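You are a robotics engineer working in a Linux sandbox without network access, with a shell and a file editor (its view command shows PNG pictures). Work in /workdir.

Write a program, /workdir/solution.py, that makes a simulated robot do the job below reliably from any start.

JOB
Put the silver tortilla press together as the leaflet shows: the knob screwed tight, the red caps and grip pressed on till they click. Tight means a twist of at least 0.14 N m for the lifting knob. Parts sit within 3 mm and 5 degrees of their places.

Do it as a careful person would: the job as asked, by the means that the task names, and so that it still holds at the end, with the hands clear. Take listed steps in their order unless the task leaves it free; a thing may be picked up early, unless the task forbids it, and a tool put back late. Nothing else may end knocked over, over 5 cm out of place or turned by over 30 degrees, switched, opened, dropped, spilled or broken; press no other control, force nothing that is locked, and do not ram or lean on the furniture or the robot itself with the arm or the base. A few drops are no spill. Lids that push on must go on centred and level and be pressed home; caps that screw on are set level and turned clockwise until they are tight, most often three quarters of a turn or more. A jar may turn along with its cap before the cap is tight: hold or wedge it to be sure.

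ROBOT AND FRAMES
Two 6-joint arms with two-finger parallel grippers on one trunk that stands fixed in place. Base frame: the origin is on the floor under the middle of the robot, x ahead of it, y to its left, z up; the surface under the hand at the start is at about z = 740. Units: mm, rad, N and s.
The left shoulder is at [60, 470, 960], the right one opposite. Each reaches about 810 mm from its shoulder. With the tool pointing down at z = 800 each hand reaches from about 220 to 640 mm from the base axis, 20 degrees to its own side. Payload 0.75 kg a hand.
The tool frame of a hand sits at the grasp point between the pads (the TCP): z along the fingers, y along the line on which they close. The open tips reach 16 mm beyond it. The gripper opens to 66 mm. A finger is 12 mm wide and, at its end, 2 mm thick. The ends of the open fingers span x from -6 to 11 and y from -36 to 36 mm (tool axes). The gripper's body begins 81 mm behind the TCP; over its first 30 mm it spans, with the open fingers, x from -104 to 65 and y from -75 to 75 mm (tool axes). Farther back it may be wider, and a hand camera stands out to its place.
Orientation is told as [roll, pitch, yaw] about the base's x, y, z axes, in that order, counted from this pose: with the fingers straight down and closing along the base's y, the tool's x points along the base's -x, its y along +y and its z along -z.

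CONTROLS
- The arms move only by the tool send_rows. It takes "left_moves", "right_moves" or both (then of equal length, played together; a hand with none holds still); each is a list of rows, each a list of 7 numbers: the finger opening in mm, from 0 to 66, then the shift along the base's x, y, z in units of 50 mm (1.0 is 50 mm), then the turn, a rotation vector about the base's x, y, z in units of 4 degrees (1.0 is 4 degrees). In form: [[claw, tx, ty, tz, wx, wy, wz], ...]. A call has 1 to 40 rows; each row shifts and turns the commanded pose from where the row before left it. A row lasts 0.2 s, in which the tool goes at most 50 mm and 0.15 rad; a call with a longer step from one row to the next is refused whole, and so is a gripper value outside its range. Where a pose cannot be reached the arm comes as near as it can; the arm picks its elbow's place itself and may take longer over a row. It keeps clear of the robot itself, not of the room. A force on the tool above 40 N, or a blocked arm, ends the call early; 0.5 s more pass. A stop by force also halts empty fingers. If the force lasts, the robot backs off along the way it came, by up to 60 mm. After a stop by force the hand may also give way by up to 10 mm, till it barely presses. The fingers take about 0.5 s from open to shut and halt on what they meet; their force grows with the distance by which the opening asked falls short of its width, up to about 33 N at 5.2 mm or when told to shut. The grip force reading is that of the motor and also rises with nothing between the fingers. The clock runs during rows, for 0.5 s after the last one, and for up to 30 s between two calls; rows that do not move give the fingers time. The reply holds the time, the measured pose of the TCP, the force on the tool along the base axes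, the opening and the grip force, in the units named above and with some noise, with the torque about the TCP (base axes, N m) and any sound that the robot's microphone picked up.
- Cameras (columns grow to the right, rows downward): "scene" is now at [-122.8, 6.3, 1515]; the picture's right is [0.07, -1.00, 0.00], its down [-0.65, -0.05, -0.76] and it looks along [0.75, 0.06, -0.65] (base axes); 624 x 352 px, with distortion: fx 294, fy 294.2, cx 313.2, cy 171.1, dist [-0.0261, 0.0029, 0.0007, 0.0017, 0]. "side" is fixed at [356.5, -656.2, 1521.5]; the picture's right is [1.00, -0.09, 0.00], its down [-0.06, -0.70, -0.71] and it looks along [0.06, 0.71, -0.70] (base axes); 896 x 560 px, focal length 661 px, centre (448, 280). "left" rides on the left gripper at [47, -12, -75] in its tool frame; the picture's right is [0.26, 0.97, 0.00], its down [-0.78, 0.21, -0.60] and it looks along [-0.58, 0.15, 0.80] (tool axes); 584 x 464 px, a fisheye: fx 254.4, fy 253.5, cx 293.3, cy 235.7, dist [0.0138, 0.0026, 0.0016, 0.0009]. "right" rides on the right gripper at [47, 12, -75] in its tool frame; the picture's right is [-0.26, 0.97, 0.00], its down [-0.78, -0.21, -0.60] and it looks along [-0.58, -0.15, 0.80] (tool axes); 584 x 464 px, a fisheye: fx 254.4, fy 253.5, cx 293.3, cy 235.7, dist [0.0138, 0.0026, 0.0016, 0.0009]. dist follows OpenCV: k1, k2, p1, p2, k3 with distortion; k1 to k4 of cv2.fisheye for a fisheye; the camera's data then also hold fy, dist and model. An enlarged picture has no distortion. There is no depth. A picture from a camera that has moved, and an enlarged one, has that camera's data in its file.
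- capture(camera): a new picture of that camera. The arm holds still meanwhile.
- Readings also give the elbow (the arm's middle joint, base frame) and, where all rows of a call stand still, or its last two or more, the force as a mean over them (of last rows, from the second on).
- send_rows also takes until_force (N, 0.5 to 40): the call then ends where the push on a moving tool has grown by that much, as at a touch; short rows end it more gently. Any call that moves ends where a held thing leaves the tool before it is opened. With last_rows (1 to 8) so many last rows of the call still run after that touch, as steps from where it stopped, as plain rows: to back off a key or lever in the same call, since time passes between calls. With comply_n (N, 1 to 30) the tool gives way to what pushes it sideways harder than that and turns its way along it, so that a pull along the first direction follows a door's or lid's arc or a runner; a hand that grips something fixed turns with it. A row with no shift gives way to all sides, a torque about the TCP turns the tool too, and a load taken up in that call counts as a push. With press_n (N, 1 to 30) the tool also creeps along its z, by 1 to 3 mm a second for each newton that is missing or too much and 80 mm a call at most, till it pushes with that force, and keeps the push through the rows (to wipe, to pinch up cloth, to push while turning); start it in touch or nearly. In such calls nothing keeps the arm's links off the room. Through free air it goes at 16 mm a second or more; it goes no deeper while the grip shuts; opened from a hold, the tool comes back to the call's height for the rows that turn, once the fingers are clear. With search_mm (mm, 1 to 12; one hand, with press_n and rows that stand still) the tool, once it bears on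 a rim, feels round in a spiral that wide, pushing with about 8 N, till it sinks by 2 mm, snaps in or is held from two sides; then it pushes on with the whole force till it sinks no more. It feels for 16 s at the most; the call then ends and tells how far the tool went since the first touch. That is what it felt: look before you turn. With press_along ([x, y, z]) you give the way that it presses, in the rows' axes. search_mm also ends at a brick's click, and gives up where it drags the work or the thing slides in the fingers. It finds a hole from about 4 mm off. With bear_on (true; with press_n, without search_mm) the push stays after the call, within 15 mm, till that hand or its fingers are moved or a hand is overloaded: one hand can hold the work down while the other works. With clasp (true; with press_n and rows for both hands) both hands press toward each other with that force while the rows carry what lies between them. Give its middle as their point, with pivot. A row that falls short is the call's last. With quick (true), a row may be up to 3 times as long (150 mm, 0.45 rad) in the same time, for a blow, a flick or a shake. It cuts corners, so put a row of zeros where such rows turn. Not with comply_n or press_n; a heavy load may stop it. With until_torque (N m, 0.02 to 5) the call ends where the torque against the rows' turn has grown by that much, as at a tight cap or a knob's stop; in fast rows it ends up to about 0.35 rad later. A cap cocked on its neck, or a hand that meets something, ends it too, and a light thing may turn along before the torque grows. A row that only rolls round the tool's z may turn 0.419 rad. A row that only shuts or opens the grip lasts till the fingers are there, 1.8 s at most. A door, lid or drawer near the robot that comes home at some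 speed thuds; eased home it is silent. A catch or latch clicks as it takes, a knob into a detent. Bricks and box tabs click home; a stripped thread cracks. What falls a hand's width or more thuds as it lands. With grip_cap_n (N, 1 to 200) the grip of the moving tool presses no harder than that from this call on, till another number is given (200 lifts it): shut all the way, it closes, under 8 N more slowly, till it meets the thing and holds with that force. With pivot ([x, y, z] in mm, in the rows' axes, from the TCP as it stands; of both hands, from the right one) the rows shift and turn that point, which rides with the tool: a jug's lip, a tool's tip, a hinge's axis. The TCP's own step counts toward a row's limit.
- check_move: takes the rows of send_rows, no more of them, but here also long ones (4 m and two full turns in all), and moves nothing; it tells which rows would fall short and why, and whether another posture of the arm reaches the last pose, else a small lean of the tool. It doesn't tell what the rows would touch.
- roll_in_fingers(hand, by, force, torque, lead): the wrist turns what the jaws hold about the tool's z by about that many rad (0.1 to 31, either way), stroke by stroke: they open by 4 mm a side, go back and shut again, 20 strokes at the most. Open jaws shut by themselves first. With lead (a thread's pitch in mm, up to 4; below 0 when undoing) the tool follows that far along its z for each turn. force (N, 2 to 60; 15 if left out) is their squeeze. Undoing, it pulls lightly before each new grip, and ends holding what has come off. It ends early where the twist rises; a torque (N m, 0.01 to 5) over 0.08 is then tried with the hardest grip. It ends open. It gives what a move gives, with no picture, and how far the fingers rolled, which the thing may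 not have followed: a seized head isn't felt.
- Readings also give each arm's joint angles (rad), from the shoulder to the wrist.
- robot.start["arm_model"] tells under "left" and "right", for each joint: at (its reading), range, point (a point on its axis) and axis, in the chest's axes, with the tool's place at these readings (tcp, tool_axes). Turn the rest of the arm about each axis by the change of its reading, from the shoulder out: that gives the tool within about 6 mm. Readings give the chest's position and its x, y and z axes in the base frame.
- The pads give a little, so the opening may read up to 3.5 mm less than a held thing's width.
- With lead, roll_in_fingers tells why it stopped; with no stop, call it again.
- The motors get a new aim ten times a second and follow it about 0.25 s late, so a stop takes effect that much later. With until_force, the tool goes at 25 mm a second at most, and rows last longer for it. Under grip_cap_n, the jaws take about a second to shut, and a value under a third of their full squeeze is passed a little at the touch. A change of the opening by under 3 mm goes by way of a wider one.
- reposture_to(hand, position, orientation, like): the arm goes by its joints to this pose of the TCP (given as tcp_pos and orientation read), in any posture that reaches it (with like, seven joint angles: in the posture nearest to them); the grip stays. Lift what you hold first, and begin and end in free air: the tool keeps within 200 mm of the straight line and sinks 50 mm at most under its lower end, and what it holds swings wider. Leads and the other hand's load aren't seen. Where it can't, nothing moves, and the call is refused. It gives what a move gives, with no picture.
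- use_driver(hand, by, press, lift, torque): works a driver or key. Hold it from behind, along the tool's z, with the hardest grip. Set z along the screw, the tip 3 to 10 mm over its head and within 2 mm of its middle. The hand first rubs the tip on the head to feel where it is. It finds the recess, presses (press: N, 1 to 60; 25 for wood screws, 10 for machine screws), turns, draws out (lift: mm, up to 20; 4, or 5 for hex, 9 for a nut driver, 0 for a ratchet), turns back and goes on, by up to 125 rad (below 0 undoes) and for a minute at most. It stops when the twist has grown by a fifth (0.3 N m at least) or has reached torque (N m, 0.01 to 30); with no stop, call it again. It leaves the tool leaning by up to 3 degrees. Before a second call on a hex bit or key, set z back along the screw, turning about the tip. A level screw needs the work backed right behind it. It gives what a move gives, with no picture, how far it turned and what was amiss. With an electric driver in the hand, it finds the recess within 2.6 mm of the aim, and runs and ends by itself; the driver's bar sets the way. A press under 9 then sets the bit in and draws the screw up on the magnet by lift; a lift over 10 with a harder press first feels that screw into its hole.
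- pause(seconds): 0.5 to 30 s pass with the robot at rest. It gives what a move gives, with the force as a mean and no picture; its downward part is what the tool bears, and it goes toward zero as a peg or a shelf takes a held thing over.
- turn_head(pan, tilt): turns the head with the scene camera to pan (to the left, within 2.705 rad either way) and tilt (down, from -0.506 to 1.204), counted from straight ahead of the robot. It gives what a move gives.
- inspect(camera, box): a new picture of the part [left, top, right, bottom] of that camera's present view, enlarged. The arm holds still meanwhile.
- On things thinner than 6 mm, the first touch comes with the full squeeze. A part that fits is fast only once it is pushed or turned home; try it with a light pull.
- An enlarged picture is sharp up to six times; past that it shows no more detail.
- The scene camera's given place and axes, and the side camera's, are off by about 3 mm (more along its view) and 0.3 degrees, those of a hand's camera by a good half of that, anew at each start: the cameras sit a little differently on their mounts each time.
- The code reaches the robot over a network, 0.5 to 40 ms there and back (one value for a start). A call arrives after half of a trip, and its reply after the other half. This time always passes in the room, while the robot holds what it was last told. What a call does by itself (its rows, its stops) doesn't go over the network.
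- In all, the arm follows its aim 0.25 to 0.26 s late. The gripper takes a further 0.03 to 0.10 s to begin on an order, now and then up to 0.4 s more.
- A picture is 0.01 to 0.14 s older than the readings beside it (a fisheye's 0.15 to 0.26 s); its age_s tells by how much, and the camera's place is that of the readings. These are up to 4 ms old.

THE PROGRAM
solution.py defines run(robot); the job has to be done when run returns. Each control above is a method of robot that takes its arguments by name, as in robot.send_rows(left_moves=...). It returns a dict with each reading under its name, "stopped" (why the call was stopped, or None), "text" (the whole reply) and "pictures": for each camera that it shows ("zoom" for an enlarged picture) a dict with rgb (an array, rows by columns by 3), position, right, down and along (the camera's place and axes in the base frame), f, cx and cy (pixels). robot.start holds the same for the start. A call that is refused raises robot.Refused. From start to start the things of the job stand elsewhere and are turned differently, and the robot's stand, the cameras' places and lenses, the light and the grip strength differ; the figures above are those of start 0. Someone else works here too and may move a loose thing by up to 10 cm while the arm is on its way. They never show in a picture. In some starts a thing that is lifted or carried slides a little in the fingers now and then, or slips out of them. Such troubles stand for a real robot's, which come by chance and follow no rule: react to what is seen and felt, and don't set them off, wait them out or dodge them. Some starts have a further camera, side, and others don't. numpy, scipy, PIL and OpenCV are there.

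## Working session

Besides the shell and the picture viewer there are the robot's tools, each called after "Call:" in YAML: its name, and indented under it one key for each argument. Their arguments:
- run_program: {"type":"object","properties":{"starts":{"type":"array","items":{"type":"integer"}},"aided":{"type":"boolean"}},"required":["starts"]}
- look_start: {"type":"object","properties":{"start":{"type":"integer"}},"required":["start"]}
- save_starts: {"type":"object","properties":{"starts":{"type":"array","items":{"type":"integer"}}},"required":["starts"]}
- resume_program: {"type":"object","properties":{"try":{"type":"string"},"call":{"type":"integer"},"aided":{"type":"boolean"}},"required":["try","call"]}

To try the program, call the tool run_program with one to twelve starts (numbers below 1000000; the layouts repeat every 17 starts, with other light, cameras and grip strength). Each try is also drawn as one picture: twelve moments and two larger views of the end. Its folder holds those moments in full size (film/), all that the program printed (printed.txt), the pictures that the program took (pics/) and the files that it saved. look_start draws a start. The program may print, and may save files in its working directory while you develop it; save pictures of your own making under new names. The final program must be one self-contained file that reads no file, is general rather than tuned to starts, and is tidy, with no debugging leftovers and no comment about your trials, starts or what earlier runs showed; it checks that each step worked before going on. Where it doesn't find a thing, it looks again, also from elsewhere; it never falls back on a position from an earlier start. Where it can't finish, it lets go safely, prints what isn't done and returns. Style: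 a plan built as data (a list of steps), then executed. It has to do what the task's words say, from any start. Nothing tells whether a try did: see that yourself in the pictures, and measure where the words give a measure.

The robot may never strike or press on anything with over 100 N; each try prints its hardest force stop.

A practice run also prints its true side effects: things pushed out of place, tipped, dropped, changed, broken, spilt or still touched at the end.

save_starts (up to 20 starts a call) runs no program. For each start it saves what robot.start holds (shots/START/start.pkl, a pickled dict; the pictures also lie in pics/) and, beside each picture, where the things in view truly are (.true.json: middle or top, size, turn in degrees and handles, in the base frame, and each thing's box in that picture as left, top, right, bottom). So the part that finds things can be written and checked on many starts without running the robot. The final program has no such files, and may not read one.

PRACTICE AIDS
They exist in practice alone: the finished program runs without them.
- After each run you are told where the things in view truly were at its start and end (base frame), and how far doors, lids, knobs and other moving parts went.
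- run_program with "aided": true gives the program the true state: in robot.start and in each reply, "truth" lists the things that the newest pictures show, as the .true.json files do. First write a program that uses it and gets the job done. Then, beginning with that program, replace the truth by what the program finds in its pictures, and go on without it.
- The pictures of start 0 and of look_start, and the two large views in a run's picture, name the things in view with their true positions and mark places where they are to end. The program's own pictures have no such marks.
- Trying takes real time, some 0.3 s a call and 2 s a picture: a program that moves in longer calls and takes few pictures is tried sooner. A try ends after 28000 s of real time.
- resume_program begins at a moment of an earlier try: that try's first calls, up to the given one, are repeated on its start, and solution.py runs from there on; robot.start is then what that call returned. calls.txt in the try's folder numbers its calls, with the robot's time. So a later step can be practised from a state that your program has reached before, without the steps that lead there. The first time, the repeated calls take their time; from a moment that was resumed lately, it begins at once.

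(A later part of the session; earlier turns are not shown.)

```bash
cd /workdir; cat src/k_kinds.py src/k_room.py src/k_hand.py
```

```text
PINCH = vec(0.7, 0, 11)


class Grasp:
    """The tool's pose on a part, with the pads pinching it at a point where it is so wide; a shallow one has a cost."""

    def __init__(self, point, approach, closing, width, slant, cost=0):
        R = tool_frame(approach, closing)
        self.T, self.width, self.slant, self.cost = pose(R, point - R @ PINCH), width, slant, cost


def lean(degrees, toward):
    return np.sin(np.radians(degrees)) * toward - np.cos(np.radians(degrees)) * Z


def flat_grasps(point, closing, width, slants, roll=0):
    """Pinches of two upright faces, the hand either way round."""
    R = rot(np.cross(Z, closing) * np.radians(roll))
    return [Grasp(point, R @ lean(a, np.cross(Z, closing)), k * R @ closing, width, a) for a in slants for k in (1, -1)]


def round_grasps(height, width, slants, cost=0):
    """Pinches of a round part; at slant 0 the fingers point along it, to the end that goes on first."""
    return [Grasp(height * Z, lean(a, X), Y, width, a, cost) for a in slants]


class Kind:
    """A sort of part: its shape, its weight, the score of a sure sighting, the tilts at which it rests, the turns
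    that leave it the same, its grasps, and further grasps that only serve to slide it."""

    def __init__(self, name, solid, weight, score, tilts, turns, grasps, hauls=()):
        self.name, self.solid, self.weight, self.score, self.tilts = name, solid, weight, score, tilts
        self.turns, self.grasps, self.hauls = np.array(turns), grasps, hauls
        self.points = solid.edges[::len(solid.edges) // 90 + 1, :3]
        self.round = len(turns) > 2

    def stands(self, step, tilts=None):
        """Its resting poses about the origin, a step in degrees apart."""
        found = []
        for tilt in self.tilts if tilts is None else tilts:
            for yaw in [0] if self.round and tilt % 180 == 0 else np.arange(0, 360, step):
                R = rot(Z * np.radians(yaw)) @ rot(X * np.radians(tilt))
                x, y, _ = R @ self.solid.centre
                found.append(pose(R, (-x, -y, -(self.solid.edges[:, :3] @ R[2]).min())))
        return found


def both_ways(*angles):
    return [k * a for a in angles for k in ((1, -1) if a else (1,))]


LEANS, SLANTS = both_ways(0, 15, 30, 40, 50, 58), both_ways(0, 20, 40, 48, 60, 75, 90, 115, 135, 150, 180)
SAME, ROUND = [turn(0)], [turn(a) for a in range(0, 360, 15)]
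BASE = Kind('base', base_solid(), 16, 0.48, (0,), SAME, [],
            flat_grasps(vec(0, -FORK, 56), X, 48.4, LEANS) + flat_grasps(vec(0, FORK, 38), X, 48.4, LEANS))
LOWER = Kind('lower plate', lower_solid(), 1.2, 0.72, (0,), [turn(0), turn(180)], flat_grasps(vec(97, 0, 15), X, 12.1, LEANS))
UPPER = Kind('upper plate', upper_solid(), 6.4, 0.62, (0,), SAME, flat_grasps(vec(0, 12, 22), X, 11.6, LEANS),
             [g for roll in (0, 14, -14) for point, width in ((vec(0, 12, 27), 11.6), (vec(0, -45, 27), 11.6), (vec(0, 110, 13), 32))
              for g in flat_grasps(point, X, width, LEANS[3:], roll)])
LEVER = Kind('lever', lever_solid(), 0.9, 0.7, (-1.4,), [turn(0), pose(rot(Y * np.pi))],
             flat_grasps(vec(0, 35, -1), X, 13.8, LEANS)[1::2], flat_grasps(vec(0, 135, -1), X, 13.8, LEANS))
PIN = Kind('pin', pin_solid(), 0.3, 0.62, (83.3,), ROUND, round_grasps(71, 21.8, SLANTS[:-6]))
CAP = Kind('cap', cap_solid(), 0.1, 0.66, (0, 90, 180), ROUND,
           round_grasps(11, 21.8, SLANTS[:-8]) + round_grasps(7, 21.8, SLANTS[-6:-1]) + round_grasps(17.5, 21.8, both_ways(45, 55), 6))
GRIP = Kind('grip', grip_solid(), 0.3, 0.75, (0, 90), ROUND, round_grasps(50, 24, SLANTS[:-6]))
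KNOB = Kind('knob', knob_solid(), 0.2, 0.58, (0, 69.5, 90, 180), ROUND,
            round_grasps(22.5, 29.6, SLANTS[:-6]) + round_grasps(17, 29.6, SLANTS[-6:-2]))
FEET = np.array([(x, y, 0.0) for x in (-56, 56) for y in (-56, 56)])
BOARD = Solid(12.0).box((-165, 165), (-390, 390), (TABLE, BOARD_TOP), 1.0, 0.3).done()
def balls(xs, ys, zs, r):
    """Spheres (x, y, z, r) that fill a box."""
    def spread(a, b):
        return np.linspace(a + r, b - r, int(np.ceil((b - a - 2 * r) / (1.4 * r) + 0.9))) if b - a > 2 * r else [(a + b) / 2]
    return [(x, y, z, r) for x in spread(*xs) for y in spread(*ys) for z in spread(*zs)]


def as_spheres(points, r):
    return np.c_[points, np.full(len(points), r)]


def finger_balls():
    found = []
    for z, r in ((15.5, 1.5), (11, 2), (5, 2.7), (-2, 3.6), (-11, 4.8), (-22, 6.2), (-35, 7.8), (-50, 10), (-66, 12)):
        s = min((17 - z) / 67, 1)
        found += balls((-4.5 - 24.5 * s, 6 + 22 * s), (r + 5.7 * s,) * 2, (z, z), r)
    return np.array(found)


FINGER = finger_balls()
PALM = np.array(balls((-24, 34), (-77, 77), (-102, -76), 13) + balls((-110, -65), (-23, 23), (-146, -99), 12)
                + [(0, 0, z, 34) for z in (-130, -165, -200)] + [(-48, 0, -122, 18)])


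class Thing(Frame):
    """A part of the job or a piece of the room, at its pose in the room, in a hand or on another part."""

    def __init__(self, name, solid, T=np.eye(4), parent=None):
        super().__init__(T, parent=parent, solid=solid)
        self.name = name

    def attach(self, parent, T=None):
        self.T = T if T is not None else self.world if parent is None else inv(parent.world) @ self.world
        self.parent = parent

    def rides_on(self, frame):
        return self.parent is frame or (isinstance(self.parent, Thing) and self.parent.rides_on(frame))


def gap_to(spheres, obstacles, enough=60.0):
    """The least distance between the spheres and the (inverse pose, solid) obstacles."""
    gap = enough
    for back, solid in obstacles:
        p = apply(back, spheres[:, :3])
        near = np.maximum(solid.low - p, p - solid.high).max(1) < gap + spheres[:, 3]
        if near.any():
            gap = min(gap, (-solid.depth(p[near]) - spheres[near, 3]).min())
    return gap


def gap_between(a, b):
    return (cdist(a[:, :3], b[:, :3]) - a[:, 3:] - b[:, 3]).min()


class Part(Thing):
    def __init__(self, kind):
        super().__init__(kind.name, kind.solid)
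        self.kind, self.seat, self.found, self.seen_close = kind, None, False, False

    @property
    def root(self):
        return self.parent.root if isinstance(self.parent, Part) else self

    @property
    def middle(self):
        return apply(self.world, self.solid.centre)

    def points(self, T=None):
        return apply(self.world if T is None else T, self.kind.points)


def shadow(*points):
    """The convex patch of the floor under the points."""
    return cv2.convexHull(np.vstack(points)[:, :2].astype(np.float32))


def apart(zone, points):
    """The least distance of the points from a list of patches; negative within one."""
    return min([-cv2.pointPolygonTest(patch, (float(x), float(y)), True) for patch in zone for x, y, _ in points] + [1e3])


class Room:
    """Everything that the hands must keep clear of."""

    def __init__(self):
        self.table = Thing('table', block((0, 1200), (-1500, 1500), (600, TABLE)))
        self.fixed = [self.table, Thing('platform', block((-400, 186), (-900, 900), (600, 840)))]
        self.board = Thing('board', BOARD)
        self.sockets = Thing('sockets', Solid(300.0), parent=self.board)
        for x in (-125, -65):
            self.sockets.solid.rod((x, -350, 0), Z, (BOARD_TOP, 796), 10.5)
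        self.sockets.solid.rod((-124, 160, 0), Z, (BOARD_TOP, 772), 6).done()
        self.parts, self.drift, self.doubt = [], np.zeros(3), 9.0

    def lay_out(self, T):
        """T: the middle of the board at floor level, y along its length. The rest of the bench is laid out by it."""
        self.board.T = T
        leaflet = Solid(300.0).prism((-205, 205), [(-180, TABLE), (-375, TABLE), (-375, 1040), (-345, 1040)], T=turn(90))
        self.fixed[2:] = [self.board, self.sockets] + [Thing(name, solid, np.eye(4), self.board) for name, solid in (
            ('rests', block((-90, -60), (205, 320), (TABLE, 762))), ('leaflet', leaflet.done()),
            ('wall', block((-800, 600), (585, 900), (0, 2000))), ('back wall', block((380, 900), (-2000, 900), (0, 2000))),
            ('jars', block((-165, -55), (-625, -456), (TABLE, 825))), ('boxes', block((-400, 200), (-1200, -615), (TABLE, 900))))]

    def shift(self, d):
        """Moves the board and all that stands loose to where the hands see them."""
        self.drift, self.doubt = self.drift + d, max(0.7 * self.doubt, 2.5)
        for thing in [self.board] + [p for p in self.parts if p.parent is None]:
            thing.T = shifted(thing.T, d)

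    def obstacles(self, *without):
        """All but the given things and what rides on them."""
        return [(inv(t.world), t.solid) for t in self.fixed + [p for p in self.parts if p.found]
                if not any(t is w or t.rides_on(w) for w in without)]

    def riders(self, part):
        """(pose on the part, solid) of what rides on it."""
        return [(inv(part.world) @ p.world, p.solid) for p in self.parts if p.rides_on(part)]

    def holders(self, kind):
        """The poses in which the board's sockets and rests hold a part of this kind."""
        poses = {PIN: [pose(None, (x, -350, BOARD_TOP)) for x in (-125, -65)],
                 LEVER: [pose(rot(Z * a), (-75, 266 - 94.5 * np.cos(a), 770)) for a in (np.pi, 0)]}
        return [self.board.T @ T for T in poses.get(kind, [])]

    def in_holder(self, kind, T):
        return any(norm(H[:3, 3] - T[:3, 3]) < 14 for H in self.holders(kind))

    def inward(self, p):
        """How far points lie within the board's edge."""
        return (vec(165, 390) - np.abs(apply(inv(self.board.T), p)[..., :2])).min(-1)

    def on_floor(self, p, radius=0.0):
        """The points of the board or the table under the given ones."""
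        return p * (1, 1, 0) + np.where(self.inward(p) > -radius, BOARD_TOP, TABLE)[..., None] * Z

    def places(self, step):
        """A grid over the part of the bench where things of the job may lie."""
        p = apply(self.board.T, grid(X, Y, 570, step))
        x, y, _ = apply(inv(self.board.T), p).T
        return self.on_floor(p[(p[:, 0] > 190) & (x < 215) & (y < 540)])

    def standing(self, T):
        """The base's pose with its feet down, as seen from above the same."""
        flat = pose(rot(Z * np.arctan2(T[1, 0], T[0, 0])), T[:3, 3] * (1, 1, 0))
        z = self.on_floor(apply(flat, FEET), 7.0)[:, 2]
        slope = z @ FEET / (4 * 56 ** 2)
        return shifted(flat @ pose(rot(np.cross(slope, Z))), z.mean() * Z)
class Trouble(Exception):
    """A step did not go as planned."""


class Hand(Arm):
    """An arm in the room: where its fingers truly are, what they hold, and how to move without touching things."""

    def __init__(self, robot, side, reply, room):
        self.wrist = Frame(np.eye(4))
        self.tool = Frame(np.eye(4), parent=self.wrist)
        self.fingers = [Frame(np.eye(4), parent=self.tool, solid=finger_solid(k)) for k in (1, -1)]
        self.palm = Frame(np.eye(4), parent=self.tool, solid=palm_solid())
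        self.forearm = Frame(np.eye(4), solid=Solid(50.0).rod((0, 0, 0), Z, (-30, FOREARM + 30), 42).done())
        super().__init__(robot, side, reply)
        self.room, self.other, self.doubt = room, None, vec(4.0, 0.05)
        self.held = self.grasp = self.way_out = None
        self.mount = inv(self.T) @ View(reply['pictures'][side]).T
        self.home = self.posture(pose(rot(Z * 0.9 * self.chain.sign) @ DOWN, (270, -450 * self.chain.sign, 1040)))

    def read(self, reply):
        super().read(reply)
        self.wrist.T = self.T
        elbow, _, axes, _ = self.chain.links(self.q)
        self.forearm.T = pose(axes, elbow)
        for finger, k in zip(self.fingers, (1, -1)):
            finger.T = pose(None, k * self.width / 2 * Y)

    @property
    def now(self):
        return self.tool.world

    def posture(self, T, spare=0.0):
        """The posture for a true pose of the tool, the wrist well bent; None if there is none with that much to spare."""
        T = T @ inv(self.tool.T)
        if self.chain.stretch(T) < 603 - 10 * spare:
            return next((q for q in self.chain.solve(T, 0.04 + 0.08 * spare) if q[4] > 0.2 + 0.1 * spare), None)

    def spheres(self, q, opening=None, load=None):
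        """The arm, the hand and its load (points in the tool's frame) as spheres in the room."""
        elbow, wrist, _, T = self.chain.links(q)
        finger = FINGER + (0, (self.width if opening is None else opening) / 2, 0, 0)
        local = [finger, finger * (1, -1, 1, 1), PALM, [(*self.mount[:3, 3], 15)]]
        local = np.vstack(local + ([] if load is None else [load]))
        local[:, :3] = apply(T @ self.tool.T, local[:, :3])
        return np.vstack([local, as_spheres(np.linspace(wrist, elbow, 7), 40)])

    def load(self):
        """What is held, as small spheres in the tool's frame."""
        if self.held is not None:
            return as_spheres(self.held.points(self.held.T), 1.0)

    def route(self, goal, margin=28.0):
        """Postures by which the arm gets to the goal clear of everything."""
        obstacles, other, load = self.room.obstacles(self.tool, self.other.tool), self.other.body(), self.load()

        def gap(q):
            s = self.spheres(q, max(self.width, self.claw), load)
            return min(gap_to(s, obstacles), gap_between(s, other) - 15)

        def span(a, b):
            return norm((b - a) * (600, 600, 450, 160, 220, 110))

        ends = [(q, min(gap(q), margin) - 4) for q in (self.q, goal)]

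        def free(a, b):
            s, whole = 0.0, span(a, b) + 1e-6
            while s < whole:
                q = a + (b - a) * s / whole
                spare = gap(q) - min([margin] + [g + 0.12 * span(q, end) for end, g in ends])
                if spare < 0:
                    return False
                s += max(12.0, spare)
            return True

        lifts = [vec(0, -0.16, 0, 0, 0.16, 0), vec(0, -0.32, 0.05, 0, 0.27, 0), vec(0, -0.55, 0.35, 0, 0.2, 0)]
        ways = [[]] + [[q + up] for q in (self.q, goal, (self.q + goal) / 2) for up in lifts]
        ways += [[self.q + a, goal + b] for a in lifts for b in lifts]
        ways += [[self.q + a, self.home, goal + a] for a in lifts]
        noise = np.random.default_rng(0).normal(size=(150, 2, 6)) * (0.3, 0.2, 0.3, 0.4, 0.3, 0.5)
        ways = sorted(ways, key=lambda w: sum(map(span, [self.q] + w, w + [goal])))
        ways += [[self.q + lifts[1] + a, goal + lifts[1] + b] for a, b in noise]
        for way in ways:
            way = [np.clip(q, LIMITS[:, 0] + (0.05, 0.05, 0.05, 0.05, 2.1, 0.05), LIMITS[:, 1] - 0.05) for q in way]
            if all(map(free, [self.q] + way, way + [goal])):
                return way + [goal]

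    def shapes(self):
        return self.fingers + [self.palm, self.forearm]

    def body(self):
        return self.spheres(self.q, load=self.load())

    def forget(self):
        """How far the fingers lie from where they are read changes with the posture, all but their roll."""
        self.tool.T = pose(rot(rotvec(self.tool.T[:3, :3]) * (0.3, 0.3, 0.9)), 0.3 * self.tool.T[:3, 3])
        self.doubt = np.maximum(self.doubt, (4.0, 0.03))

    def carry_out(self, path, **options):
        if not self.follow(path, **options):
            raise Trouble(f'the {self.side} hand fell short ({self.reply["stopped"] or "out of reach"})')

    def travel(self, q, within):
        way = None if q is None else self.route(q)
        if way is None:
            raise Trouble(f'the {self.side} hand ' + ('cannot reach so far' if q is None else 'finds no free way'))
        self.carry_out(self.sweep(way))
        self.settle(q, within)

    def go(self, T, within=4.0):
        """Travels to a pose by a free way."""
        self.forget()
        self.travel(self.posture(T), within)

    def go_home(self):
        if norm(self.q - self.home) > 0.15:
            self.forget()
            self.travel(self.home, 25.0)

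    def straight(self, poses, step, start=None):
        """Postures along straight ways through true poses of the tool, or None."""
        path = []
        for T in poses:
            more = self.line(T @ inv(self.tool.T), step, 0.008 * step + 0.02, path[-1] if path else start)
            if more is None:
                return None
            path += more
        return path

    def slide(self, *poses, step=15.0, within=None, point=(0, 0, 0), touching=False):
        path = self.straight(poses, step)
        if path is None:
            raise Trouble(f'the {self.side} hand cannot follow a straight way')
        self.carry_out(path, still=1 if within else 0, touching=touching)
        if within:
            self.settle(path[-1], within, point)

    def pinch(self, grasp, **options):
        """Shuts the fingers and checks that they meet the part."""
        self.grasp = grasp
        self.grip(0, **options)
        if not self.feels():
            raise Trouble(f'the {self.side} fingers shut to {self.width:.0f} mm, not {grasp.width:.0f}')

    def feels(self):
        return -5.0 < self.width - self.grasp.width < 3.5

    def let_go(self, distance=45.0):
        """Opens the fingers and draws them off what they pinched."""
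        self.relax()
        self.grip(min(66, self.grasp.width + 14))
        self.held = self.grasp = self.way_out = None
        self.slide(back(self.now, distance))

    def shot(self):
        """A picture of the hand's camera, with its frame."""
        view = View(self.robot.capture(camera=self.side)['pictures'][self.side])
        return view, Frame(inv(self.T) @ view.T, parent=self.tool)
```

```bash
cd /workdir; cat src/k_find.py src/k_look.py
```

```text
def find_board(view):
    """The pose of the blue board in a picture of the whole bench, or None."""
    c = view.level(0)
    blue = (c[..., 2] - c[..., 0] > 22) & (c[..., 2] > c[..., 1])
    count, labels, stats, _ = cv2.connectedComponentsWithStats(blue.astype(np.uint8))
    if count < 2:
        return None
    uv = np.argwhere(labels == 1 + stats[1:, 4].argmax())[:, ::-1]
    middle, size, angle = cv2.minAreaRect(view.on_level(uv, BOARD_TOP)[:, :2].astype(np.float32))
    if abs(min(size) - 335) < 30 and abs(max(size) - 785) < 40:
        yaw = np.radians(angle + 90 * (size[0] > size[1]))
        board = Frame(pose(rot(Z * wrap(2 * yaw) / 2), (*middle, 0)), (10, 10, 0, 0, 0, 0.03), solid=BOARD)
        fit([(view, Frame(view.T))], [board], reach=8.0, finest=2.5)
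        return board.T


def riding(body, riders):
    """Copies of the parts that ride on a part, placed on a trial frame of it."""
    return [Frame(T, parent=body, solid=solid) for T, solid in riders]


def peaks(view, kind, stands, places, blockers, riders, level, count, spacing):
    """The poses, out of the stands at the places, whose edges fit the picture best; each with its score."""
    camera = Frame(view.T)
    places = places[view.inside(view.project(places), 3)]
    cells = np.unique((places[:, :2] - places[:, :2].min(0, initial=1e4)) // 260, axis=0, return_inverse=True)[1].ravel()
    scores = np.zeros((len(stands), len(places)))
    for cell in set(cells):
        some = places[cells == cell]
        middle = some.mean(0)
        for row, T in zip(scores, stands):
            body = Frame(shifted(T, middle), solid=kind.solid)
            row[cells == cell] = sweep_scores(view, camera, body, blockers + riding(body, riders), some - middle, level,
                                              100 if spacing else 160)
    found = []
    while len(found) < count and scores.max(initial=0) > 0.03:
        i, j = np.unravel_index(scores.argmax(), scores.shape)
        found.append((scores[i, j], shifted(stands[i], places[j])))
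        if spacing:
            scores[:, np.linalg.norm(places - places[j], axis=1) < spacing] = 0
        else:
            scores[[k for k, T in enumerate(stands) if norm(T[:3, :3] - stands[i][:3, :3]) < 0.5]] = 0
    return found


def toned(view, camera, body, blockers):
    """The share of a red or dark part that shows its tone in the picture."""
    solid, T = body.solid, body.world
    if solid.tone == 'any':
        return 1.0
    core = solid.centre * Z + (solid.edges[:, :3] - solid.centre * Z) * np.resize((0.3, 0.55, 0.8), len(solid.edges))[:, None]
    p = apply(T, core)
    for other in blockers:
        back = inv(other.world)
        p = p[~other.solid.hides(apply(back, p), apply(back, camera.world[:3, 3]))]
    if len(p) < 10:
        return 0.0
    image, to_camera = view.level(0, solid.tone), inv(camera.world)
    values = view.sample(image, view.pixels(apply(to_camera, p))[None])
    if solid.tone == 'red':
        return float((values > 40).mean())
    around = view.sample(image, view.pixels(apply(to_camera @ T, 3.2 * core - 2.2 * solid.centre * Z))[None])
    return float((values > np.percentile(around, 25) + 40).mean())


def mouth_up(view, camera, cap):
    """Whether the cap's end that faces the camera is its open one; None if no end shows well."""
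    M = inv(camera.world) @ cap.world
    eye = apply(inv(M), np.zeros(3))
    height = 0.0 if eye[2] < 9 else cap.solid.high[2]
    if abs(unit(eye - height * Z)[2]) < 0.33:
        return None
    disc = grid(X, Y, 8, 1.0)
    r = np.linalg.norm(disc, axis=1)
    red = view.sample(view.level(0)[..., 0], view.pixels(apply(M, disc + height * Z))[None])[0]
    return bool(np.percentile(red[r < 5.5], 12) < 0.87 * np.median(red[(r > 6) & (r < 8.5)]))


def turned_over(part):
    """The pose of a round part with its ends swapped."""
    return part.T @ pose(rot(X * np.pi), part.solid.high[2] * Z)


def examine(view, room, part, guess, hidden_by=()):
    """The part's best resting pose near a guess, as a frame with its score."""
    kind, camera, middle = part.kind, Frame(view.T), apply(guess, part.solid.centre)
    others = [p for p in room.parts if p.found and p is not part and not p.rides_on(part)]
    blockers, riders = others + [room.sockets, room.board, *hidden_by], room.riders(part)
    scale = view.f[0] / norm(middle - view.T[:3, 3])
    level = int(np.clip(np.log2(np.clip(kind.solid.radius / 30, 1.1, 2.6) * scale) + 0.5, 0, 2))
    places = middle + grid(X, Y, 14 + 0.15 * kind.solid.radius, 1.3 * 2 ** level / scale)
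    stands = kind.stands(np.clip(400 / kind.solid.radius, 4, 20))
    starts = []
    for z in sorted(set(room.on_floor(places)[:, 2])):
        level_places = places * (1, 1, 0) + z * Z
        fits = np.sign(z - TABLE - 6) * room.inward(level_places) > (-4 if z > TABLE or kind is BASE else 4)
        starts += peaks(view, kind, stands, level_places[fits], blockers, riders, level, 3, 0)
    starts += peaks(view, kind, [shifted(guess, -middle)], places, blockers, riders, level, 1, 0)
    found = [Frame(guess, solid=kind.solid)]
    for _, T in starts:
        T = room.standing(T) if kind is BASE else T
        centre = Frame(pose(None, apply(T, kind.solid.centre)), (5, 5, 0.7, 0.02, 0.02, 0.15))
        body = Frame(inv(centre.T) @ T, parent=centre, solid=kind.solid)
        fit([(view, camera)], [body], blockers + riding(body, riders), 2 * 2 ** level / scale, 0.5 / scale)
        body.T, body.parent = body.world, None
        p = part.points(body.T)
        buried = [other.solid.depth(apply(inv(other.world), p)) > -1 for other in others]
        buried.append((room.inward(p) > 3.5) & (p[:, 2] < BOARD_TOP - 5))
        body.score *= toned(view, camera, body, blockers) ** 2 * (np.any(buried, 0).mean() < 0.08)
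        found.append(body)
    in_holder = found[-1].score > 0.55 and room.in_holder(kind, found[-1].T)
    best = found[-1] if in_holder else max(found, key=lambda b: b.score * b.count ** 0.4)
    best.score += 0.15 * in_holder
    if kind is CAP and mouth_up(view, camera, best) == (apply(inv(best.T), view.T[:3, 3])[2] >= 9):
        best.T = turned_over(best)
    return best


def candidates(views, room, part):
    """Where in wide pictures the part may be, likeliest first."""
    kind, found = part.kind, []
    stands = kind.stands({LEVER: 6, PIN: 15, BASE: 12, UPPER: 12}.get(kind, 30), (0,) if kind in (CAP, KNOB) else None)
    for view in views:
        scale = view.f[0] / max(view.T[2, 3] - TABLE, 100) / 1.25
        level = int(np.clip(np.log2(2.5 * scale) + 0.5, 0, 2))
        places = room.places(1.3 * 2 ** level / scale)
        places = places[view.inside(view.project(places), 3)]
        for back, solid in room.obstacles(part):
            p = apply(back, places + 15 * Z)
            places = places[(solid.depth(p) < -2.5) & ~solid.hides(p, apply(back, view.T[:3, 3]), -2.0)]
        found += peaks(view, kind, stands, places, [], room.riders(part), level, 4, 24 + 0.3 * kind.solid.radius)
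    found = [T for _, T in sorted(found, key=lambda x: -x[0])]
    return [T for i, T in enumerate(found) if all(norm(apply(T - S, kind.solid.centre)) > 12 for S in found[:i])][:8]


class Head:
    """The head's camera, which finds the board and the parts on the bench."""

    def __init__(self, robot, room):
        self.robot, self.room, self.wide, self.tiles = robot, room, None, []

    def view(self, picture):
        view = View(picture)
        view.T = shifted(view.T, self.room.drift)
        return view

    def overlook(self, pan):
        """Takes a picture of the whole bench; tells whether the board is in it."""
        self.robot.turn_head(pan=pan, tilt=0.93)
        self.wide, self.tiles = self.view(self.robot.capture(camera='scene')['pictures']['scene']), []
        board = find_board(self.wide)
        if board is not None:
            self.room.lay_out(board)
        return board is not None

    def closeup(self, point, size):
        wide = self.wide
        whole = vec(wide.width, wide.height)
        half = whole / wide.height * np.clip(0.5 * size * wide.f[0] / apply(inv(wide.T), point)[2], 30, 120)
        middle = np.clip(wide.project(point), half, whole - half)
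        box = np.r_[middle - half, middle + half].astype(int).tolist()
        return self.view(self.robot.inspect(camera='scene', box=box)['pictures']['zoom'])

    def guesses(self, part):
        """Where the part was last seen, the board's holders for it, then the likeliest places on the whole bench."""
        yield [part.world] * part.found
        yield self.room.holders(part.kind)
        if not self.tiles:
            middle = self.room.board.T[:3, 3] + TABLE * Z
            self.tiles = [self.closeup(middle + (x, y, 0), 340) for x in (-220, 60) for y in (-370, 0, 370)]
        for T in candidates(self.tiles, self.room, part):
            yield [T]

    def locate(self, part):
        best = Frame(part.world)
        for group in self.guesses(part):
            for T in group:
                view = self.closeup(apply(T, part.solid.centre), 2.6 * part.solid.radius)
                best = max(best, examine(view, self.room, part, T), key=lambda b: b.score)
            if best.score > part.kind.score:
                break
        part.found = best.score > 0.7 * part.kind.score
        part.seen_close &= norm(apply(best.T, part.solid.centre) - part.middle) < 12
        if part.found and not part.seen_close:
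            part.attach(None, best.T)
NEAR, FAR, LOST = 3.0, 15.0, 32.0
IN_FINGERS = (2.5, 1.5, 2.5, 0.04, 0.12, 0.04)


def slack(part, room, shift, span):
    """A frame at the point about which the part would turn, as loose as its pose is in doubt."""
    if isinstance(part.parent, Part):
        tip = pose(None, part.seat.tip)
        frame = Frame(part.T @ tip, part.seat.play, part.parent)
        frame.start = part.seat.T @ tip
        return frame
    if part.parent is not None:
        return Frame(pose(None, PINCH), IN_FINGERS, part.parent)
    spread = (3, 3, 1, 0.012, 0.012, 0.04) if span == NEAR else (4, 4, 1.5, 0.03, 0.03, 7 / part.solid.radius)
    frame = Frame(pose(None, part.middle), spread, shift)
    if part.kind is BASE:
        frame.start = room.standing(part.T) @ inv(part.T) @ frame.T
    return frame


def align(shots, hands, parts, span):
    """Fits the hands, the parts and all that is joined to them to the pictures; undoes it unless the parts show well."""
    room, both = hands[0].room, (hands[0], hands[0].other)
    bodies = [p for p in room.parts if any(p.root is q.root for q in parts)]
    before = [(f, f.parent, f.T) for f in bodies + [h.tool for h in hands]]
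    shift = Frame(np.eye(4), (room.doubt, room.doubt, 0, 0, 0, 0) if span == LOST else None)
    spans = {p: span if p.root.parent is None else min(span, 10.0) for p in bodies if p in parts or p.solid.radius > 60}
    frames = [slack(p, room, shift, span) for p in bodies]
    for part, frame in zip(bodies, frames):
        part.attach(frame)
    for hand in both:
        hand.tool.start, hand.tool.spread = hand.tool.T, np.repeat(hand.doubt, 3) if hand in hands else None
    blockers = [p for p in room.parts if p.found and p not in bodies] + both[0].shapes() + both[1].shapes() + [room.sockets]
    if span == NEAR:
        fit(shots, bodies, blockers, NEAR + 1)
    else:
        track(shots, bodies, blockers, spans)
    drift, shift.T = shift.T[:3, 3] * (1, 1, 0), np.eye(4)
    for part, (_, parent, _) in zip(bodies, before):
        part.attach(parent)
    if any(p.score < 0.6 * p.kind.score for p in parts):
        for frame, _, T in before:
            frame.T = T
        return False
    if span == LOST:
        room.shift(drift)
    return True


def look(hands, parts, span=NEAR):
    """Takes pictures with the hands' cameras and learns from them where the fingers and the parts truly are."""
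    reply = hands[0].robot.pause(seconds=0.5)
    for hand in hands:
        hand.read(reply)
        if hand.held is not None and not hand.feels():
            raise Trouble(f'the {hand.held.name} is no longer in the fingers')
    shots = [hand.shot() for hand in hands]
    if not any(align(shots, hands, parts, s) for s in (NEAR, FAR, LOST) if s >= span):
        raise Trouble(f'the {min(parts, key=lambda p: p.score / p.kind.score).name} is not where it should be')
    for hand in hands:
        hand.doubt = vec(2.0, 0.015)
        if hand.held is not None:
            slip = hand.held.T @ hand.grasp.T
            if norm(apply(slip, PINCH) - PINCH) > 7 or norm(rotvec(slip[:3, :3])) > 0.35:
                raise Trouble(f'the {hand.held.name} has slid too far in the fingers')
    return shots


def true_view(shot):
    view, camera = shot
    view.T = camera.world
    return view


def check_stance(hand, part, shot):
    """From close by, makes sure that a red or dark part lies the way round that the head saw."""
    if part.parent is None and part.solid.tone != 'any' and not part.seen_close:
        best, part.seen_close = examine(true_view(shot), hand.room, part, part.T, hand.shapes()), True
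        if best.score > part.score - 0.03 and best.T[:3, 2] @ part.T[:3, 2] < 0.85:
            part.T = best.T
            raise Trouble(f'the {part.name} lies another way round')
```

```bash
cd /workdir; cat src/k_plan.py src/k_haul.py
```

```text
HEAVY, LIFT_REACH, LAY_REACH = 3.0, 508.0, 545.0


class Hold:
    """A hand's grasp of a part at some pose: the part's turn under it, its cost and the room that the arm takes up."""

    def __init__(self, hand, grasp, turn, opening, cost, spheres):
        self.hand, self.grasp, self.turn, self.opening = hand, grasp, turn, opening
        self.T, self.cost, self.spheres = turn @ grasp.T, cost, spheres
        self.drag = self.helper = None


def cheapest(options):
    return min(options, key=lambda option: option.cost, default=None)


def strain(hand, poses, postures):
    """How awkward the poses are for the arm and for its camera."""
    q, stretch = np.array(postures), max(hand.chain.stretch(T) for T in poses)
    return ((max(0, stretch - 555) / 30) ** 2 + 6 * max(0, 0.55 - q[:, 4].min()) + 3 * max(0, np.abs(q[:, [3, 5]]).max() - 2.5)
            + 0.1 * abs(q[0, 3]) + 0.03 * abs(q[0, 5]) + 2 * max(0, poses[0][2, :3] @ hand.mount[:3, 2] + 0.35))


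def best_hold(hand, grasp, kind, T, way, obstacles, play=22.0, roll=0.15, reach=LIFT_REACH, spare=1.0):
    """The best turn of a grasp on a part at T, for the hand to come in and to move on by the way; or None."""
    options, best, opening = [], None, min(66.0, grasp.width + play)
    tools = T @ kind.turns @ grasp.T
    for i in np.flatnonzero((tools[:, 2, 2] < -0.2) & (np.abs(tools[:, 2, 1]) < roll)):
        poses = [tools[i], back(tools[i], 50), shifted(tools[i], way)]
        burden = hand.chain.leverage(tools[i]) * (kind.weight > HEAVY)
        if burden < reach and hand.chain.stretch(tools[i]) < 615:
            postures = [hand.posture(A, spare) for A in poses]
            if all(q is not None and np.abs(q - postures[0]).max() < 1.2 for q in postures if postures[0] is not None) \
                    and postures[0] is not None:
                options.append((strain(hand, poses, postures) + grasp.cost + max(0, burden - 490) / 12, i, postures))
    for cost, i, postures in sorted(options, key=lambda option: option[0]):
        if best is not None and cost + 0.35 > best.cost:
            break
        spheres = [hand.spheres(postures[0], opening)]
        gap = gap_to(spheres[0], obstacles, 6.0)
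        if gap > 0.5:
            spheres += [hand.spheres(q, opening) for q in postures[1:]]
            gap = gap_to(np.vstack(spheres[1:]), obstacles, gap)
        if gap > 0.5 and (best is None or cost + 2 / (gap + 1) < best.cost):
            best = Hold(hand, grasp, kind.turns[i], opening, cost + 2 / (gap + 1), np.vstack(spheres))
    return best


def all_holds(hands, grasps, kind, T, way, obstacles, **options):
    """The possible holds by their (hand, grasp)."""
    found = {(hand, grasp): best_hold(hand, grasp, kind, T, way, obstacles, **options) for hand in hands for grasp in grasps}
    return {key: hold for key, hold in found.items() if hold is not None}


def unrolled(kind, T):
    """The same pose of a lying round part, rolled about its axis so that its y axis is level."""
    if not kind.round or abs(T[2, 2]) > 0.9:
        return T
    return pose(tool_frame(T[:3, 2], np.cross(Z, T[:3, 2])), T[:3, 3])


def lift_of(part):
    """How far a part is raised when it is picked up: a standing pin has to clear its socket."""
    return Z * (70 if part.kind is PIN and part.world[2, 2] > 0.9 else 45)


def drags(hand, part, obstacles):
    """Poses to which a part can be slid, straight and towards the hand's side, shortest first; each with its test."""
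    T, beside = part.world, [o for o in obstacles if o[1] is not part.solid]
    toward = unit((hand.chain.shoulder - T[:3, 3]) * (1, 1, 0))
    moves = [(far + 0.4 * abs(swerve) + abs(yaw), far, swerve, yaw) for far in range(30, 320, 20)
             for swerve in both_ways(0, 17, 35, 52, 70) for yaw in both_ways(0, 25, 50)]

    def test(end, steps):
        return cache(lambda: all(gap_to(as_spheres(part.points(between(T, end, s)) + 9 * Z, 7 * min(1, 2 * s)), beside, 1.0) > 0
                                 for s in np.linspace(1, 0, steps, endpoint=False)))

    ends = [(cost / 150, shifted(pose(rot(Z * np.radians(yaw)) @ T[:3, :3], T[:3, 3]), far * turn(swerve)[:3, :3] @ toward), far)
            for cost, far, swerve, yaw in sorted(moves)]
    return [(cost, end, test(end, far // 20 + 2)) for cost, end, far in ends]


def picks_of(hands, part, obstacles):
    """The holds by which a part can be lifted; a heavy one that lies far out is first dragged nearer."""
    kind, T, way = part.kind, unrolled(part.kind, part.world), lift_of(part)
    part.attach(part.parent, T if part.parent is None else part.T)
    found = all_holds(hands, kind.grasps, kind, T, way, obstacles, reach=np.inf)
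    if kind.weight > HEAVY:
        beside = [o for o in obstacles if o[1] is not part.solid]
        options = {hand: drags(hand, part, obstacles) for hand in {hand for hand, _ in found}}
        for (hand, grasp), hold in list(found.items()):
            if hand.chain.leverage(T @ hold.T) > LIFT_REACH:
                hold.cost -= (hand.chain.leverage(T @ hold.T) - 490) / 12
                for cost, end, free in options[hand]:
                    if hand.chain.leverage(end @ hold.T) < LIFT_REACH - 15 and free() \
                            and all(best_hold(hand, grasp, kind, between(T, end, s), way, beside, reach=np.inf) for s in (1, 0.5)):
                        hold.cost, hold.drag = hold.cost + 1 + cost, end
                        break
                else:
                    del found[hand, grasp]
    return found


def slides_of(hands, part, obstacles):
    """Holds that cannot lift a part but slide it to where it can be grasped well."""
    kind, T, room, found = part.kind, part.world, hands[0].room, {}
    beside = [o for o in obstacles if o[1] is not part.solid]
    for hand in hands:
        holds = all_holds([hand], kind.hauls, kind, T, 0 * Z, obstacles, roll=0.3, reach=np.inf, spare=0.5)
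        for cost, end, free in drags(hand, part, obstacles) if holds else []:
            if room.inward(end[:3, 3]) > 30 and min(hand.chain.stretch(end @ g.T) for g in kind.grasps) < 555 and free() \
                    and all_holds([hand], kind.grasps, kind, end, lift_of(part), beside + [(inv(end), kind.solid)], reach=np.inf):
                for key, hold in holds.items():
                    if hold.drag is None and best_hold(*key, kind, end, 0 * Z, beside, roll=0.3, reach=np.inf):
                        hold.cost, hold.drag, found[key] = hold.cost + cost, end, hold
                if found:
                    break
    return found


def outside(zone, kind, T):
    """Whether a part at T leaves the zone free; hands reach over low parts, but not over a standing grip."""
    points = apply(T, kind.points)
    return apart(zone, points[::3]) > (100 if points[:, 2].max() > 810 else 15)


def rests(room, part, hands, zone, count):
    """Free resting poses for a part outside a zone, at so many places that lie well for all of the hands."""
    kind, obstacles, found, taken = part.kind, room.obstacles(part), [], []
    places = room.places(20.0)
    cost = sum((np.linalg.norm((places - h.chain.shoulder)[:, :2], axis=1) - 400) ** 2 for h in hands) \
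        + 30 * np.linalg.norm(places - part.middle, axis=1)
    ring = as_spheres(np.zeros((1, 3)), 17 if kind.solid.radius > 60 else 30)
    for place in places[np.argsort(cost)]:
        if all(norm(place - other) > 55 for other in taken) and apart(zone, [place]) > 15 \
                and gap_to(ring + (*(place + Z * (ring[0, 3] + 1)), 0), obstacles, 1.0) > 0:
            for stand in kind.stands(30, [tilt for tilt in kind.tilts if tilt < 180]):
                T = unrolled(kind, shifted(stand, place))
                points = part.points(T) * (1, 1, 0) + Z * (place[2] + ring[0, 3] + 1)
                if (place[2] == TABLE or room.inward(points).min() > 14) and outside(zone, kind, T) \
                        and gap_to(as_spheres(points, ring[0, 3]), obstacles, 1.0) > 0:
                    found.append(T)
                    taken = [p for p in taken if p is not place] + [place]
            if len(taken) == count:
                break
    return found


def next_hop(room, part, picks, goals, zone):
    """The pick, the resting pose and the hold there that bring a part nearest to being picked by one of the goal holds.

    Its last rest lies outside the zone. Without goals, any rest outside the zone will do."""
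    kind, obstacles = part.kind, room.obstacles(part, *(h.tool for hand, _ in picks for h in (hand, hand.other)))
    first = cheapest(picks.values()).hand
    hands = {first} | ({cheapest(goals.values()).hand} if goals else set())
    places = rests(room, part, hands, zone, 8)
    last = len(places)

    @cache
    def hold(i, key):
        return best_hold(*key, kind, places[i], 45 * Z, obstacles + [(inv(places[i]), kind.solid)])

    def toll(i):
        """Lying round parts may roll."""
        return 1.5 * (kind.round and abs(places[i][2, 2]) < 0.9) + norm(places[i][:3, 3] - part.middle) / 600

    value = {key: goal.cost for key, goal in goals.items()}
    for level in range(3):
        onward = {i: [hold(i, key).cost + value[key] for key in value if hold(i, key)] if goals else [0]
                  for i in range(len(places) if level else last)}
        onward = {i: min(costs) + toll(i) for i, costs in onward.items() if costs}
        ways = [(picks[key].cost + hold(i, key).cost + cost, i, key) for i, cost in onward.items() for key in picks if hold(i, key)]
        if ways:
            _, i, key = min(ways, key=lambda way: way[0])
            return picks[key], places[i], hold(i, key)
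        for key in [(hand, grasp) for hand in (first, first.other) for grasp in kind.grasps if (hand, grasp) not in value]:
            costs = [hold(i, key).cost + cost + 3 for i, cost in onward.items() if hold(i, key)]
            value.update({key: min(costs)} if costs else {})
        places += rests(room, part, (first, first.other), [], 5) if level == 0 else []


class Seat:
    """Where a part belongs, as a pose on the part of another seat, with z pointing the way out.

    play: how far the seated part can shift and turn about its tip. mouth: how far out it first meets the other part.
    hover: from how far out it comes in. slants: those of the grasps that can put it there. backed: the other hand
    has to hold the part that it goes on. spot and view: what the other hand's camera watches, and from where."""

    def __init__(self, kind, on, T, play, hover, mouth, slants=None, tip=(0, 0, 0), backed=False, spot=None, view=Z):
        self.kind, self.on, self.T, self.play, self.tip = kind, on, T, play, np.array(tip, float)
        self.hover, self.mouth, self.backed, self.view = hover, mouth, backed, view
        self.grasps = [g for g in kind.grasps if not g.cost and (slants is None or g.slant in slants)]
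        self.on_base = T if on is None else on.on_base @ T
        self.spot = apply(self.on_base, self.tip + mouth * Z) if spot is None else np.array(spot, float)


def pin_seat(y, z):
    return Seat(PIN, BASE_SEAT, pose(rot(Y * -np.pi / 2), (35.8, y, z)), (1.5, 1.5, 3, 0.03, 0.03, 0), 80, 60, (-40, -48),
                view=vec(0.2, np.sign(y) * 0.3, 1))


def cap_seat(pin):
    return Seat(CAP, pin, pose(rot(X * np.pi), 11.3 * Z), (0.5, 0.5, 3, 0.01, 0.01, 0), 36, 11.5, SLANTS[:7], backed=True)


BASE_SEAT = Seat(BASE, None, np.eye(4), None, 0, 0)
LOWER_SEAT = Seat(LOWER, BASE_SEAT, pose(None, DISC_Z * Z), (1.5, 1.5, 1, 0.01, 0.01, 0.05), 55, 5, spot=(0, 0, 30))
UPPER_SEAT = Seat(UPPER, BASE_SEAT, pose(None, (0, -0.4, 31.6)), (1, 2, 1, 0.01, 0.01, 0.03), 58, 24, tip=(0, 110.4, 11.7),
                  view=vec(0, 0.6, 1))
HINGE_PIN = pin_seat(FORK, HINGE_Z)
HINGE_CAP = cap_seat(HINGE_PIN)
KNOB_SEAT = Seat(KNOB, UPPER_SEAT, pose(None, STUD), (0.5, 0.5, 4, 0.01, 0.01, 0), 34, 11.9, (0,))
LEVER_SEAT = Seat(LEVER, BASE_SEAT, pose(rot(X * -0.01), (0, -FORK, PIVOT_Z)), (1, 2, 1, 0.015, 0.03, 0.03), 55, 24,
                  view=vec(0, -0.4, 1))
PIVOT_PIN = pin_seat(-FORK, PIVOT_Z)
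PIVOT_CAP = cap_seat(PIVOT_PIN)
GRIP_SEAT = Seat(GRIP, LEVER_SEAT, pose(rot(X * -np.pi / 2), 164.5 * Y), (0.5, 0.5, 3, 0.01, 0.01, 0), 55, 35.5, backed=True)
SEATS = [BASE_SEAT, LOWER_SEAT, UPPER_SEAT, HINGE_PIN, HINGE_CAP, KNOB_SEAT, LEVER_SEAT, PIVOT_PIN, PIVOT_CAP, GRIP_SEAT]


def seat_holds(hands, seat, base, obstacles, spare=1.0):
    """The holds that put a part into its seat when the base stands at that pose, the press built up to there."""
    obstacles = obstacles + [(inv(base @ s.on_base), s.kind.solid) for s in SEATS[:SEATS.index(seat) + 1]]
    T, options = base @ seat.on_base, dict(play=15.0, roll=0.9, reach=LAY_REACH + 15 * (1 - spare), spare=spare)
    found = all_holds(hands, seat.grasps, seat.kind, T, seat.hover * T[:3, 2], obstacles, **options)
    if seat.backed and found:
        kind = seat.on.kind
        helpers = all_holds({hand.other for hand, _ in found}, kind.grasps[:11], kind, base @ seat.on.on_base, 0 * Z, obstacles, **options)
        for key, hold in list(found.items()):
            hold.helper = next((h for h in sorted(helpers.values(), key=lambda h: h.cost)
                                if h.hand is not hold.hand and gap_between(h.spheres, hold.spheres) > 22), None)
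            if hold.helper is None:
                del found[key]
            else:
                hold.cost += hold.helper.cost
    return found


def lookout(hand, point, toward, busy):
    """A free pose from which the hand's camera sees a point, from about that side and past the busy spheres; or None."""
    obstacles, options, best = hand.room.obstacles(hand.tool, hand.other.tool), [], (np.inf, None)
    for side in (rot(Z * a) @ X for a in np.arange(18) * np.pi / 9):
        for R in (tool_frame(lean(tilt, side), np.cross(Z, side)) @ rot(Z * k * np.pi / 2) for tilt in (15, 35, 55) for k in range(4)):
            for distance in (75, 120, 170):
                T = pose(R, point - distance * R[:, 2])
                eye = apply(T, hand.mount[:3, 3])
                options.append((3 * (1 - unit(eye - point) @ unit(toward)) + distance / 200, T, eye))
    for cost, T, eye in sorted(options, key=lambda option: option[0]):
        q = hand.posture(T, 1.0) if cost < best[0] else None
        sight = np.c_[np.linspace(eye, point + 40 * unit(eye - point), 10), np.linspace(0, 10, 10)]
        if q is not None and gap_between(sight, busy) > 0:
            spheres, cost = hand.spheres(q, 66), cost + 0.3 * strain(hand, [T], [q])
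            if cost < best[0] and gap_between(spheres, busy) > 40 and gap_to(spheres, obstacles) > 25:
                best = cost, T
    return best[1]
CORNERS = np.array([(x, y, 0.0) for x in (-24, 24) for y in (-123, 123)])
WORKSPACE = np.array([(x, y, 0.0) for x in (-150, 150) for y in (-135, 150)])


def station_cost(hands, T, obstacles, lifters, spare=1.0):
    """How awkward it is to build the press with the base at T. lifters: the hands that can fetch the upper plate."""
    cost = 0.0
    for seat in (HINGE_PIN, PIVOT_PIN, KNOB_SEAT, UPPER_SEAT, HINGE_CAP, PIVOT_CAP, GRIP_SEAT, LOWER_SEAT, LEVER_SEAT):
        cost += min([hold.cost + 8 * (seat is UPPER_SEAT and hold.hand not in lifters)
                     for hold in seat_holds(hands, seat, T, obstacles, spare).values()] + [np.inf])
        if cost == np.inf:
            break
    return cost


def stations(hands, base, obstacles, lifters, count=6):
    """Some good poses for the base at the front of the bench, each with its cost."""
    room, options, found = hands[0].room, [], []
    for yaw in (90, -90):
        for x in range(335, 460, 15):
            for y in range(-75, 116, 19):
                T = room.standing(shifted(turn(yaw), (x, y, 0)))
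                if np.abs(room.inward(apply(T, FEET)) + 8).min() > 13 \
                        and gap_to(as_spheres(base.points(T) + 16 * Z, 14), obstacles, 1.0) > 0:
                    plates = [T @ UPPER_SEAT.T @ grasp.T for grasp in UPPER.grasps[:14]]
                    burden = min(h.chain.leverage(A) + 70 * (h not in lifters) for h in hands for A in plates)
                    options.append((norm(rotvec(T[:3, :3] @ base.T[:3, :3].T)) * 60 + max(burden, 490) + abs(y) / 3 + x / 4, T))
    for _, T in sorted(options, key=lambda option: option[0]):
        cost = station_cost(hands, T, obstacles, lifters)
        if cost < np.inf:
            found.append((cost, T))
        if len(found) == count:
            break
    return sorted(found, key=lambda option: option[0])


def swing(heading, move, pole):
    """The heading of a trailer with such a pole after its hitch has made a straight move."""
    way = np.arctan2(move[..., 1], move[..., 0])
    return way + 2 * np.arctan(np.tan((heading - way) / 2) * np.exp(-np.linalg.norm(move, axis=-1) / pole))


class Haul:
    """A way to draw the base by one of its forks, flat or with that end raised. It follows the fork like a trailer."""

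    def __init__(self, base, end, raised, corners, cost):
        self.end, self.raised, self.cost, self.legs, self.hold = end, raised, cost, [], None
        heading = np.arctan2(end * base.T[1, 1], end * base.T[0, 1])
        for a, b in zip(corners, corners[1:]):
            moves = np.linspace(0 * a, b - a, int(norm(b - a) / 15) + 2)[1:]
            headings = swing(heading, moves, self.pole(raised))
            self.legs.append([pose(rot(Z * (h - end * np.pi / 2)), a + move - FORK * vec(np.cos(h), np.sin(h), 0))
                              for h, move in zip(headings, moves)])
            heading = headings[-1]
        self.poses = [pose(base.T[:3, :3], base.T[:3, 3])] + self.legs[0] + self.legs[1]

    @staticmethod
    def pole(raised):
        return 185.0 if raised else 167.0

    def stance(self, room, T):
        """The base's pose on the way."""
        standing = room.standing(T)
        if not self.raised:
            return standing
        heel = room.on_floor(apply(T, FEET[FEET[:, 1] * self.end < 0]), 7.0).mean(0)
        tilt = self.end * np.arcsin((BOARD_TOP + 5 - heel[2]) / 112)
        return pose(T[:3, :3] @ rot(X * tilt), heel) @ pose(None, 56 * self.end * Y)

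    def catches(self, room):
        """Whether a foot or a low fork would run against the board's edge."""
        feet, corners = (np.array([room.inward(apply(T, points)) for T in self.poses]) for points in (FEET, CORNERS))
        low = np.tile([feet[:, k::2].max(1) < 0 for k in (0, 1)], (2, 1)).T
        inward = np.hstack([feet + 9, np.where(low, corners, 30)])
        inward = inward[:, np.tile(FEET[:, 1] * self.end < 0, 2) | (not self.raised)]
        least = np.minimum.accumulate(inward)
        off = np.hstack([least[:, :len(least[0]) // 2] < 8, least[:, len(least[0]) // 2:] < 0])
        return (off & (inward - least > 6) & (inward > -10)).any()

    def find_hold(self, hands, base, obstacles):
        room = hands[0].room
        poses = [self.stance(room, T) for T in self.poses[1:]]
        if self.catches(room) or any(gap_to(as_spheres(base.points(T) + 28 * Z, 10), obstacles, 1.0) < 0 for T in poses[::2]):
            return
        grasps = [g for g in BASE.hauls if g.T[1, 3] * self.end > 0]
        options = dict(roll=0.2, reach=LIFT_REACH if self.raised else np.inf)
        holds = all_holds(hands, grasps, BASE, base.T, 0 * Z, obstacles + [(inv(base.T), base.solid)], **options)
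        for hold in sorted(holds.values(), key=lambda h: h.cost - h.hand.chain.leverage(base.T @ h.T) / 12 * (not self.raised)):
            hand = hold.hand
            path = hand.straight([T @ hold.T for T in poses], 40.0, hand.posture(base.T @ hold.T))
            if path and all(best_hold(hand, hold.grasp, BASE, T, 0 * Z, obstacles, **options) for T in poses[::-4]):
                self.hold = hold
                return


def plan_haul(hands, base, station, obstacles, within):
    """The shortest haul that ends at the station and turned within so many rad of it, or None."""
    options = []
    for end in (1, -1):
        a, b = (apply(T, end * FORK * Y) * (1, 1, 0) for T in (base.T, station))
        first, last = (np.arctan2(end * T[1, 1], end * T[0, 1]) for T in (base.T, station))
        vias = (a + b) / 2 + grid(X, Y, 330, 11.0)
        for raised in (False, True):
            middle = swing(first, vias - a, Haul.pole(raised))
            miss = np.abs(wrap(swing(middle, b - vias, Haul.pole(raised)) - last))
            cost = 3 * raised + 8 * miss
            for move, heading in ((vias - a, first), (b - vias, middle)):
                pushed = np.maximum(0, -move[:, 0] * np.cos(heading) - move[:, 1] * np.sin(heading))
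                cost += (np.linalg.norm(move, axis=1) + pushed) / 150
            good = [i for i in np.argsort(cost) if miss[i] < within and vias[i, 0] > 225][:40]
            options += [(cost[i], end, raised, (a, vias[i], b)) for i in good]
    for cost, end, raised, corners in sorted(options, key=lambda option: option[0]):
        haul = Haul(base, end, raised, corners, cost)
        haul.find_hold(hands, base, obstacles)
        if haul.hold is not None:
            return haul
```

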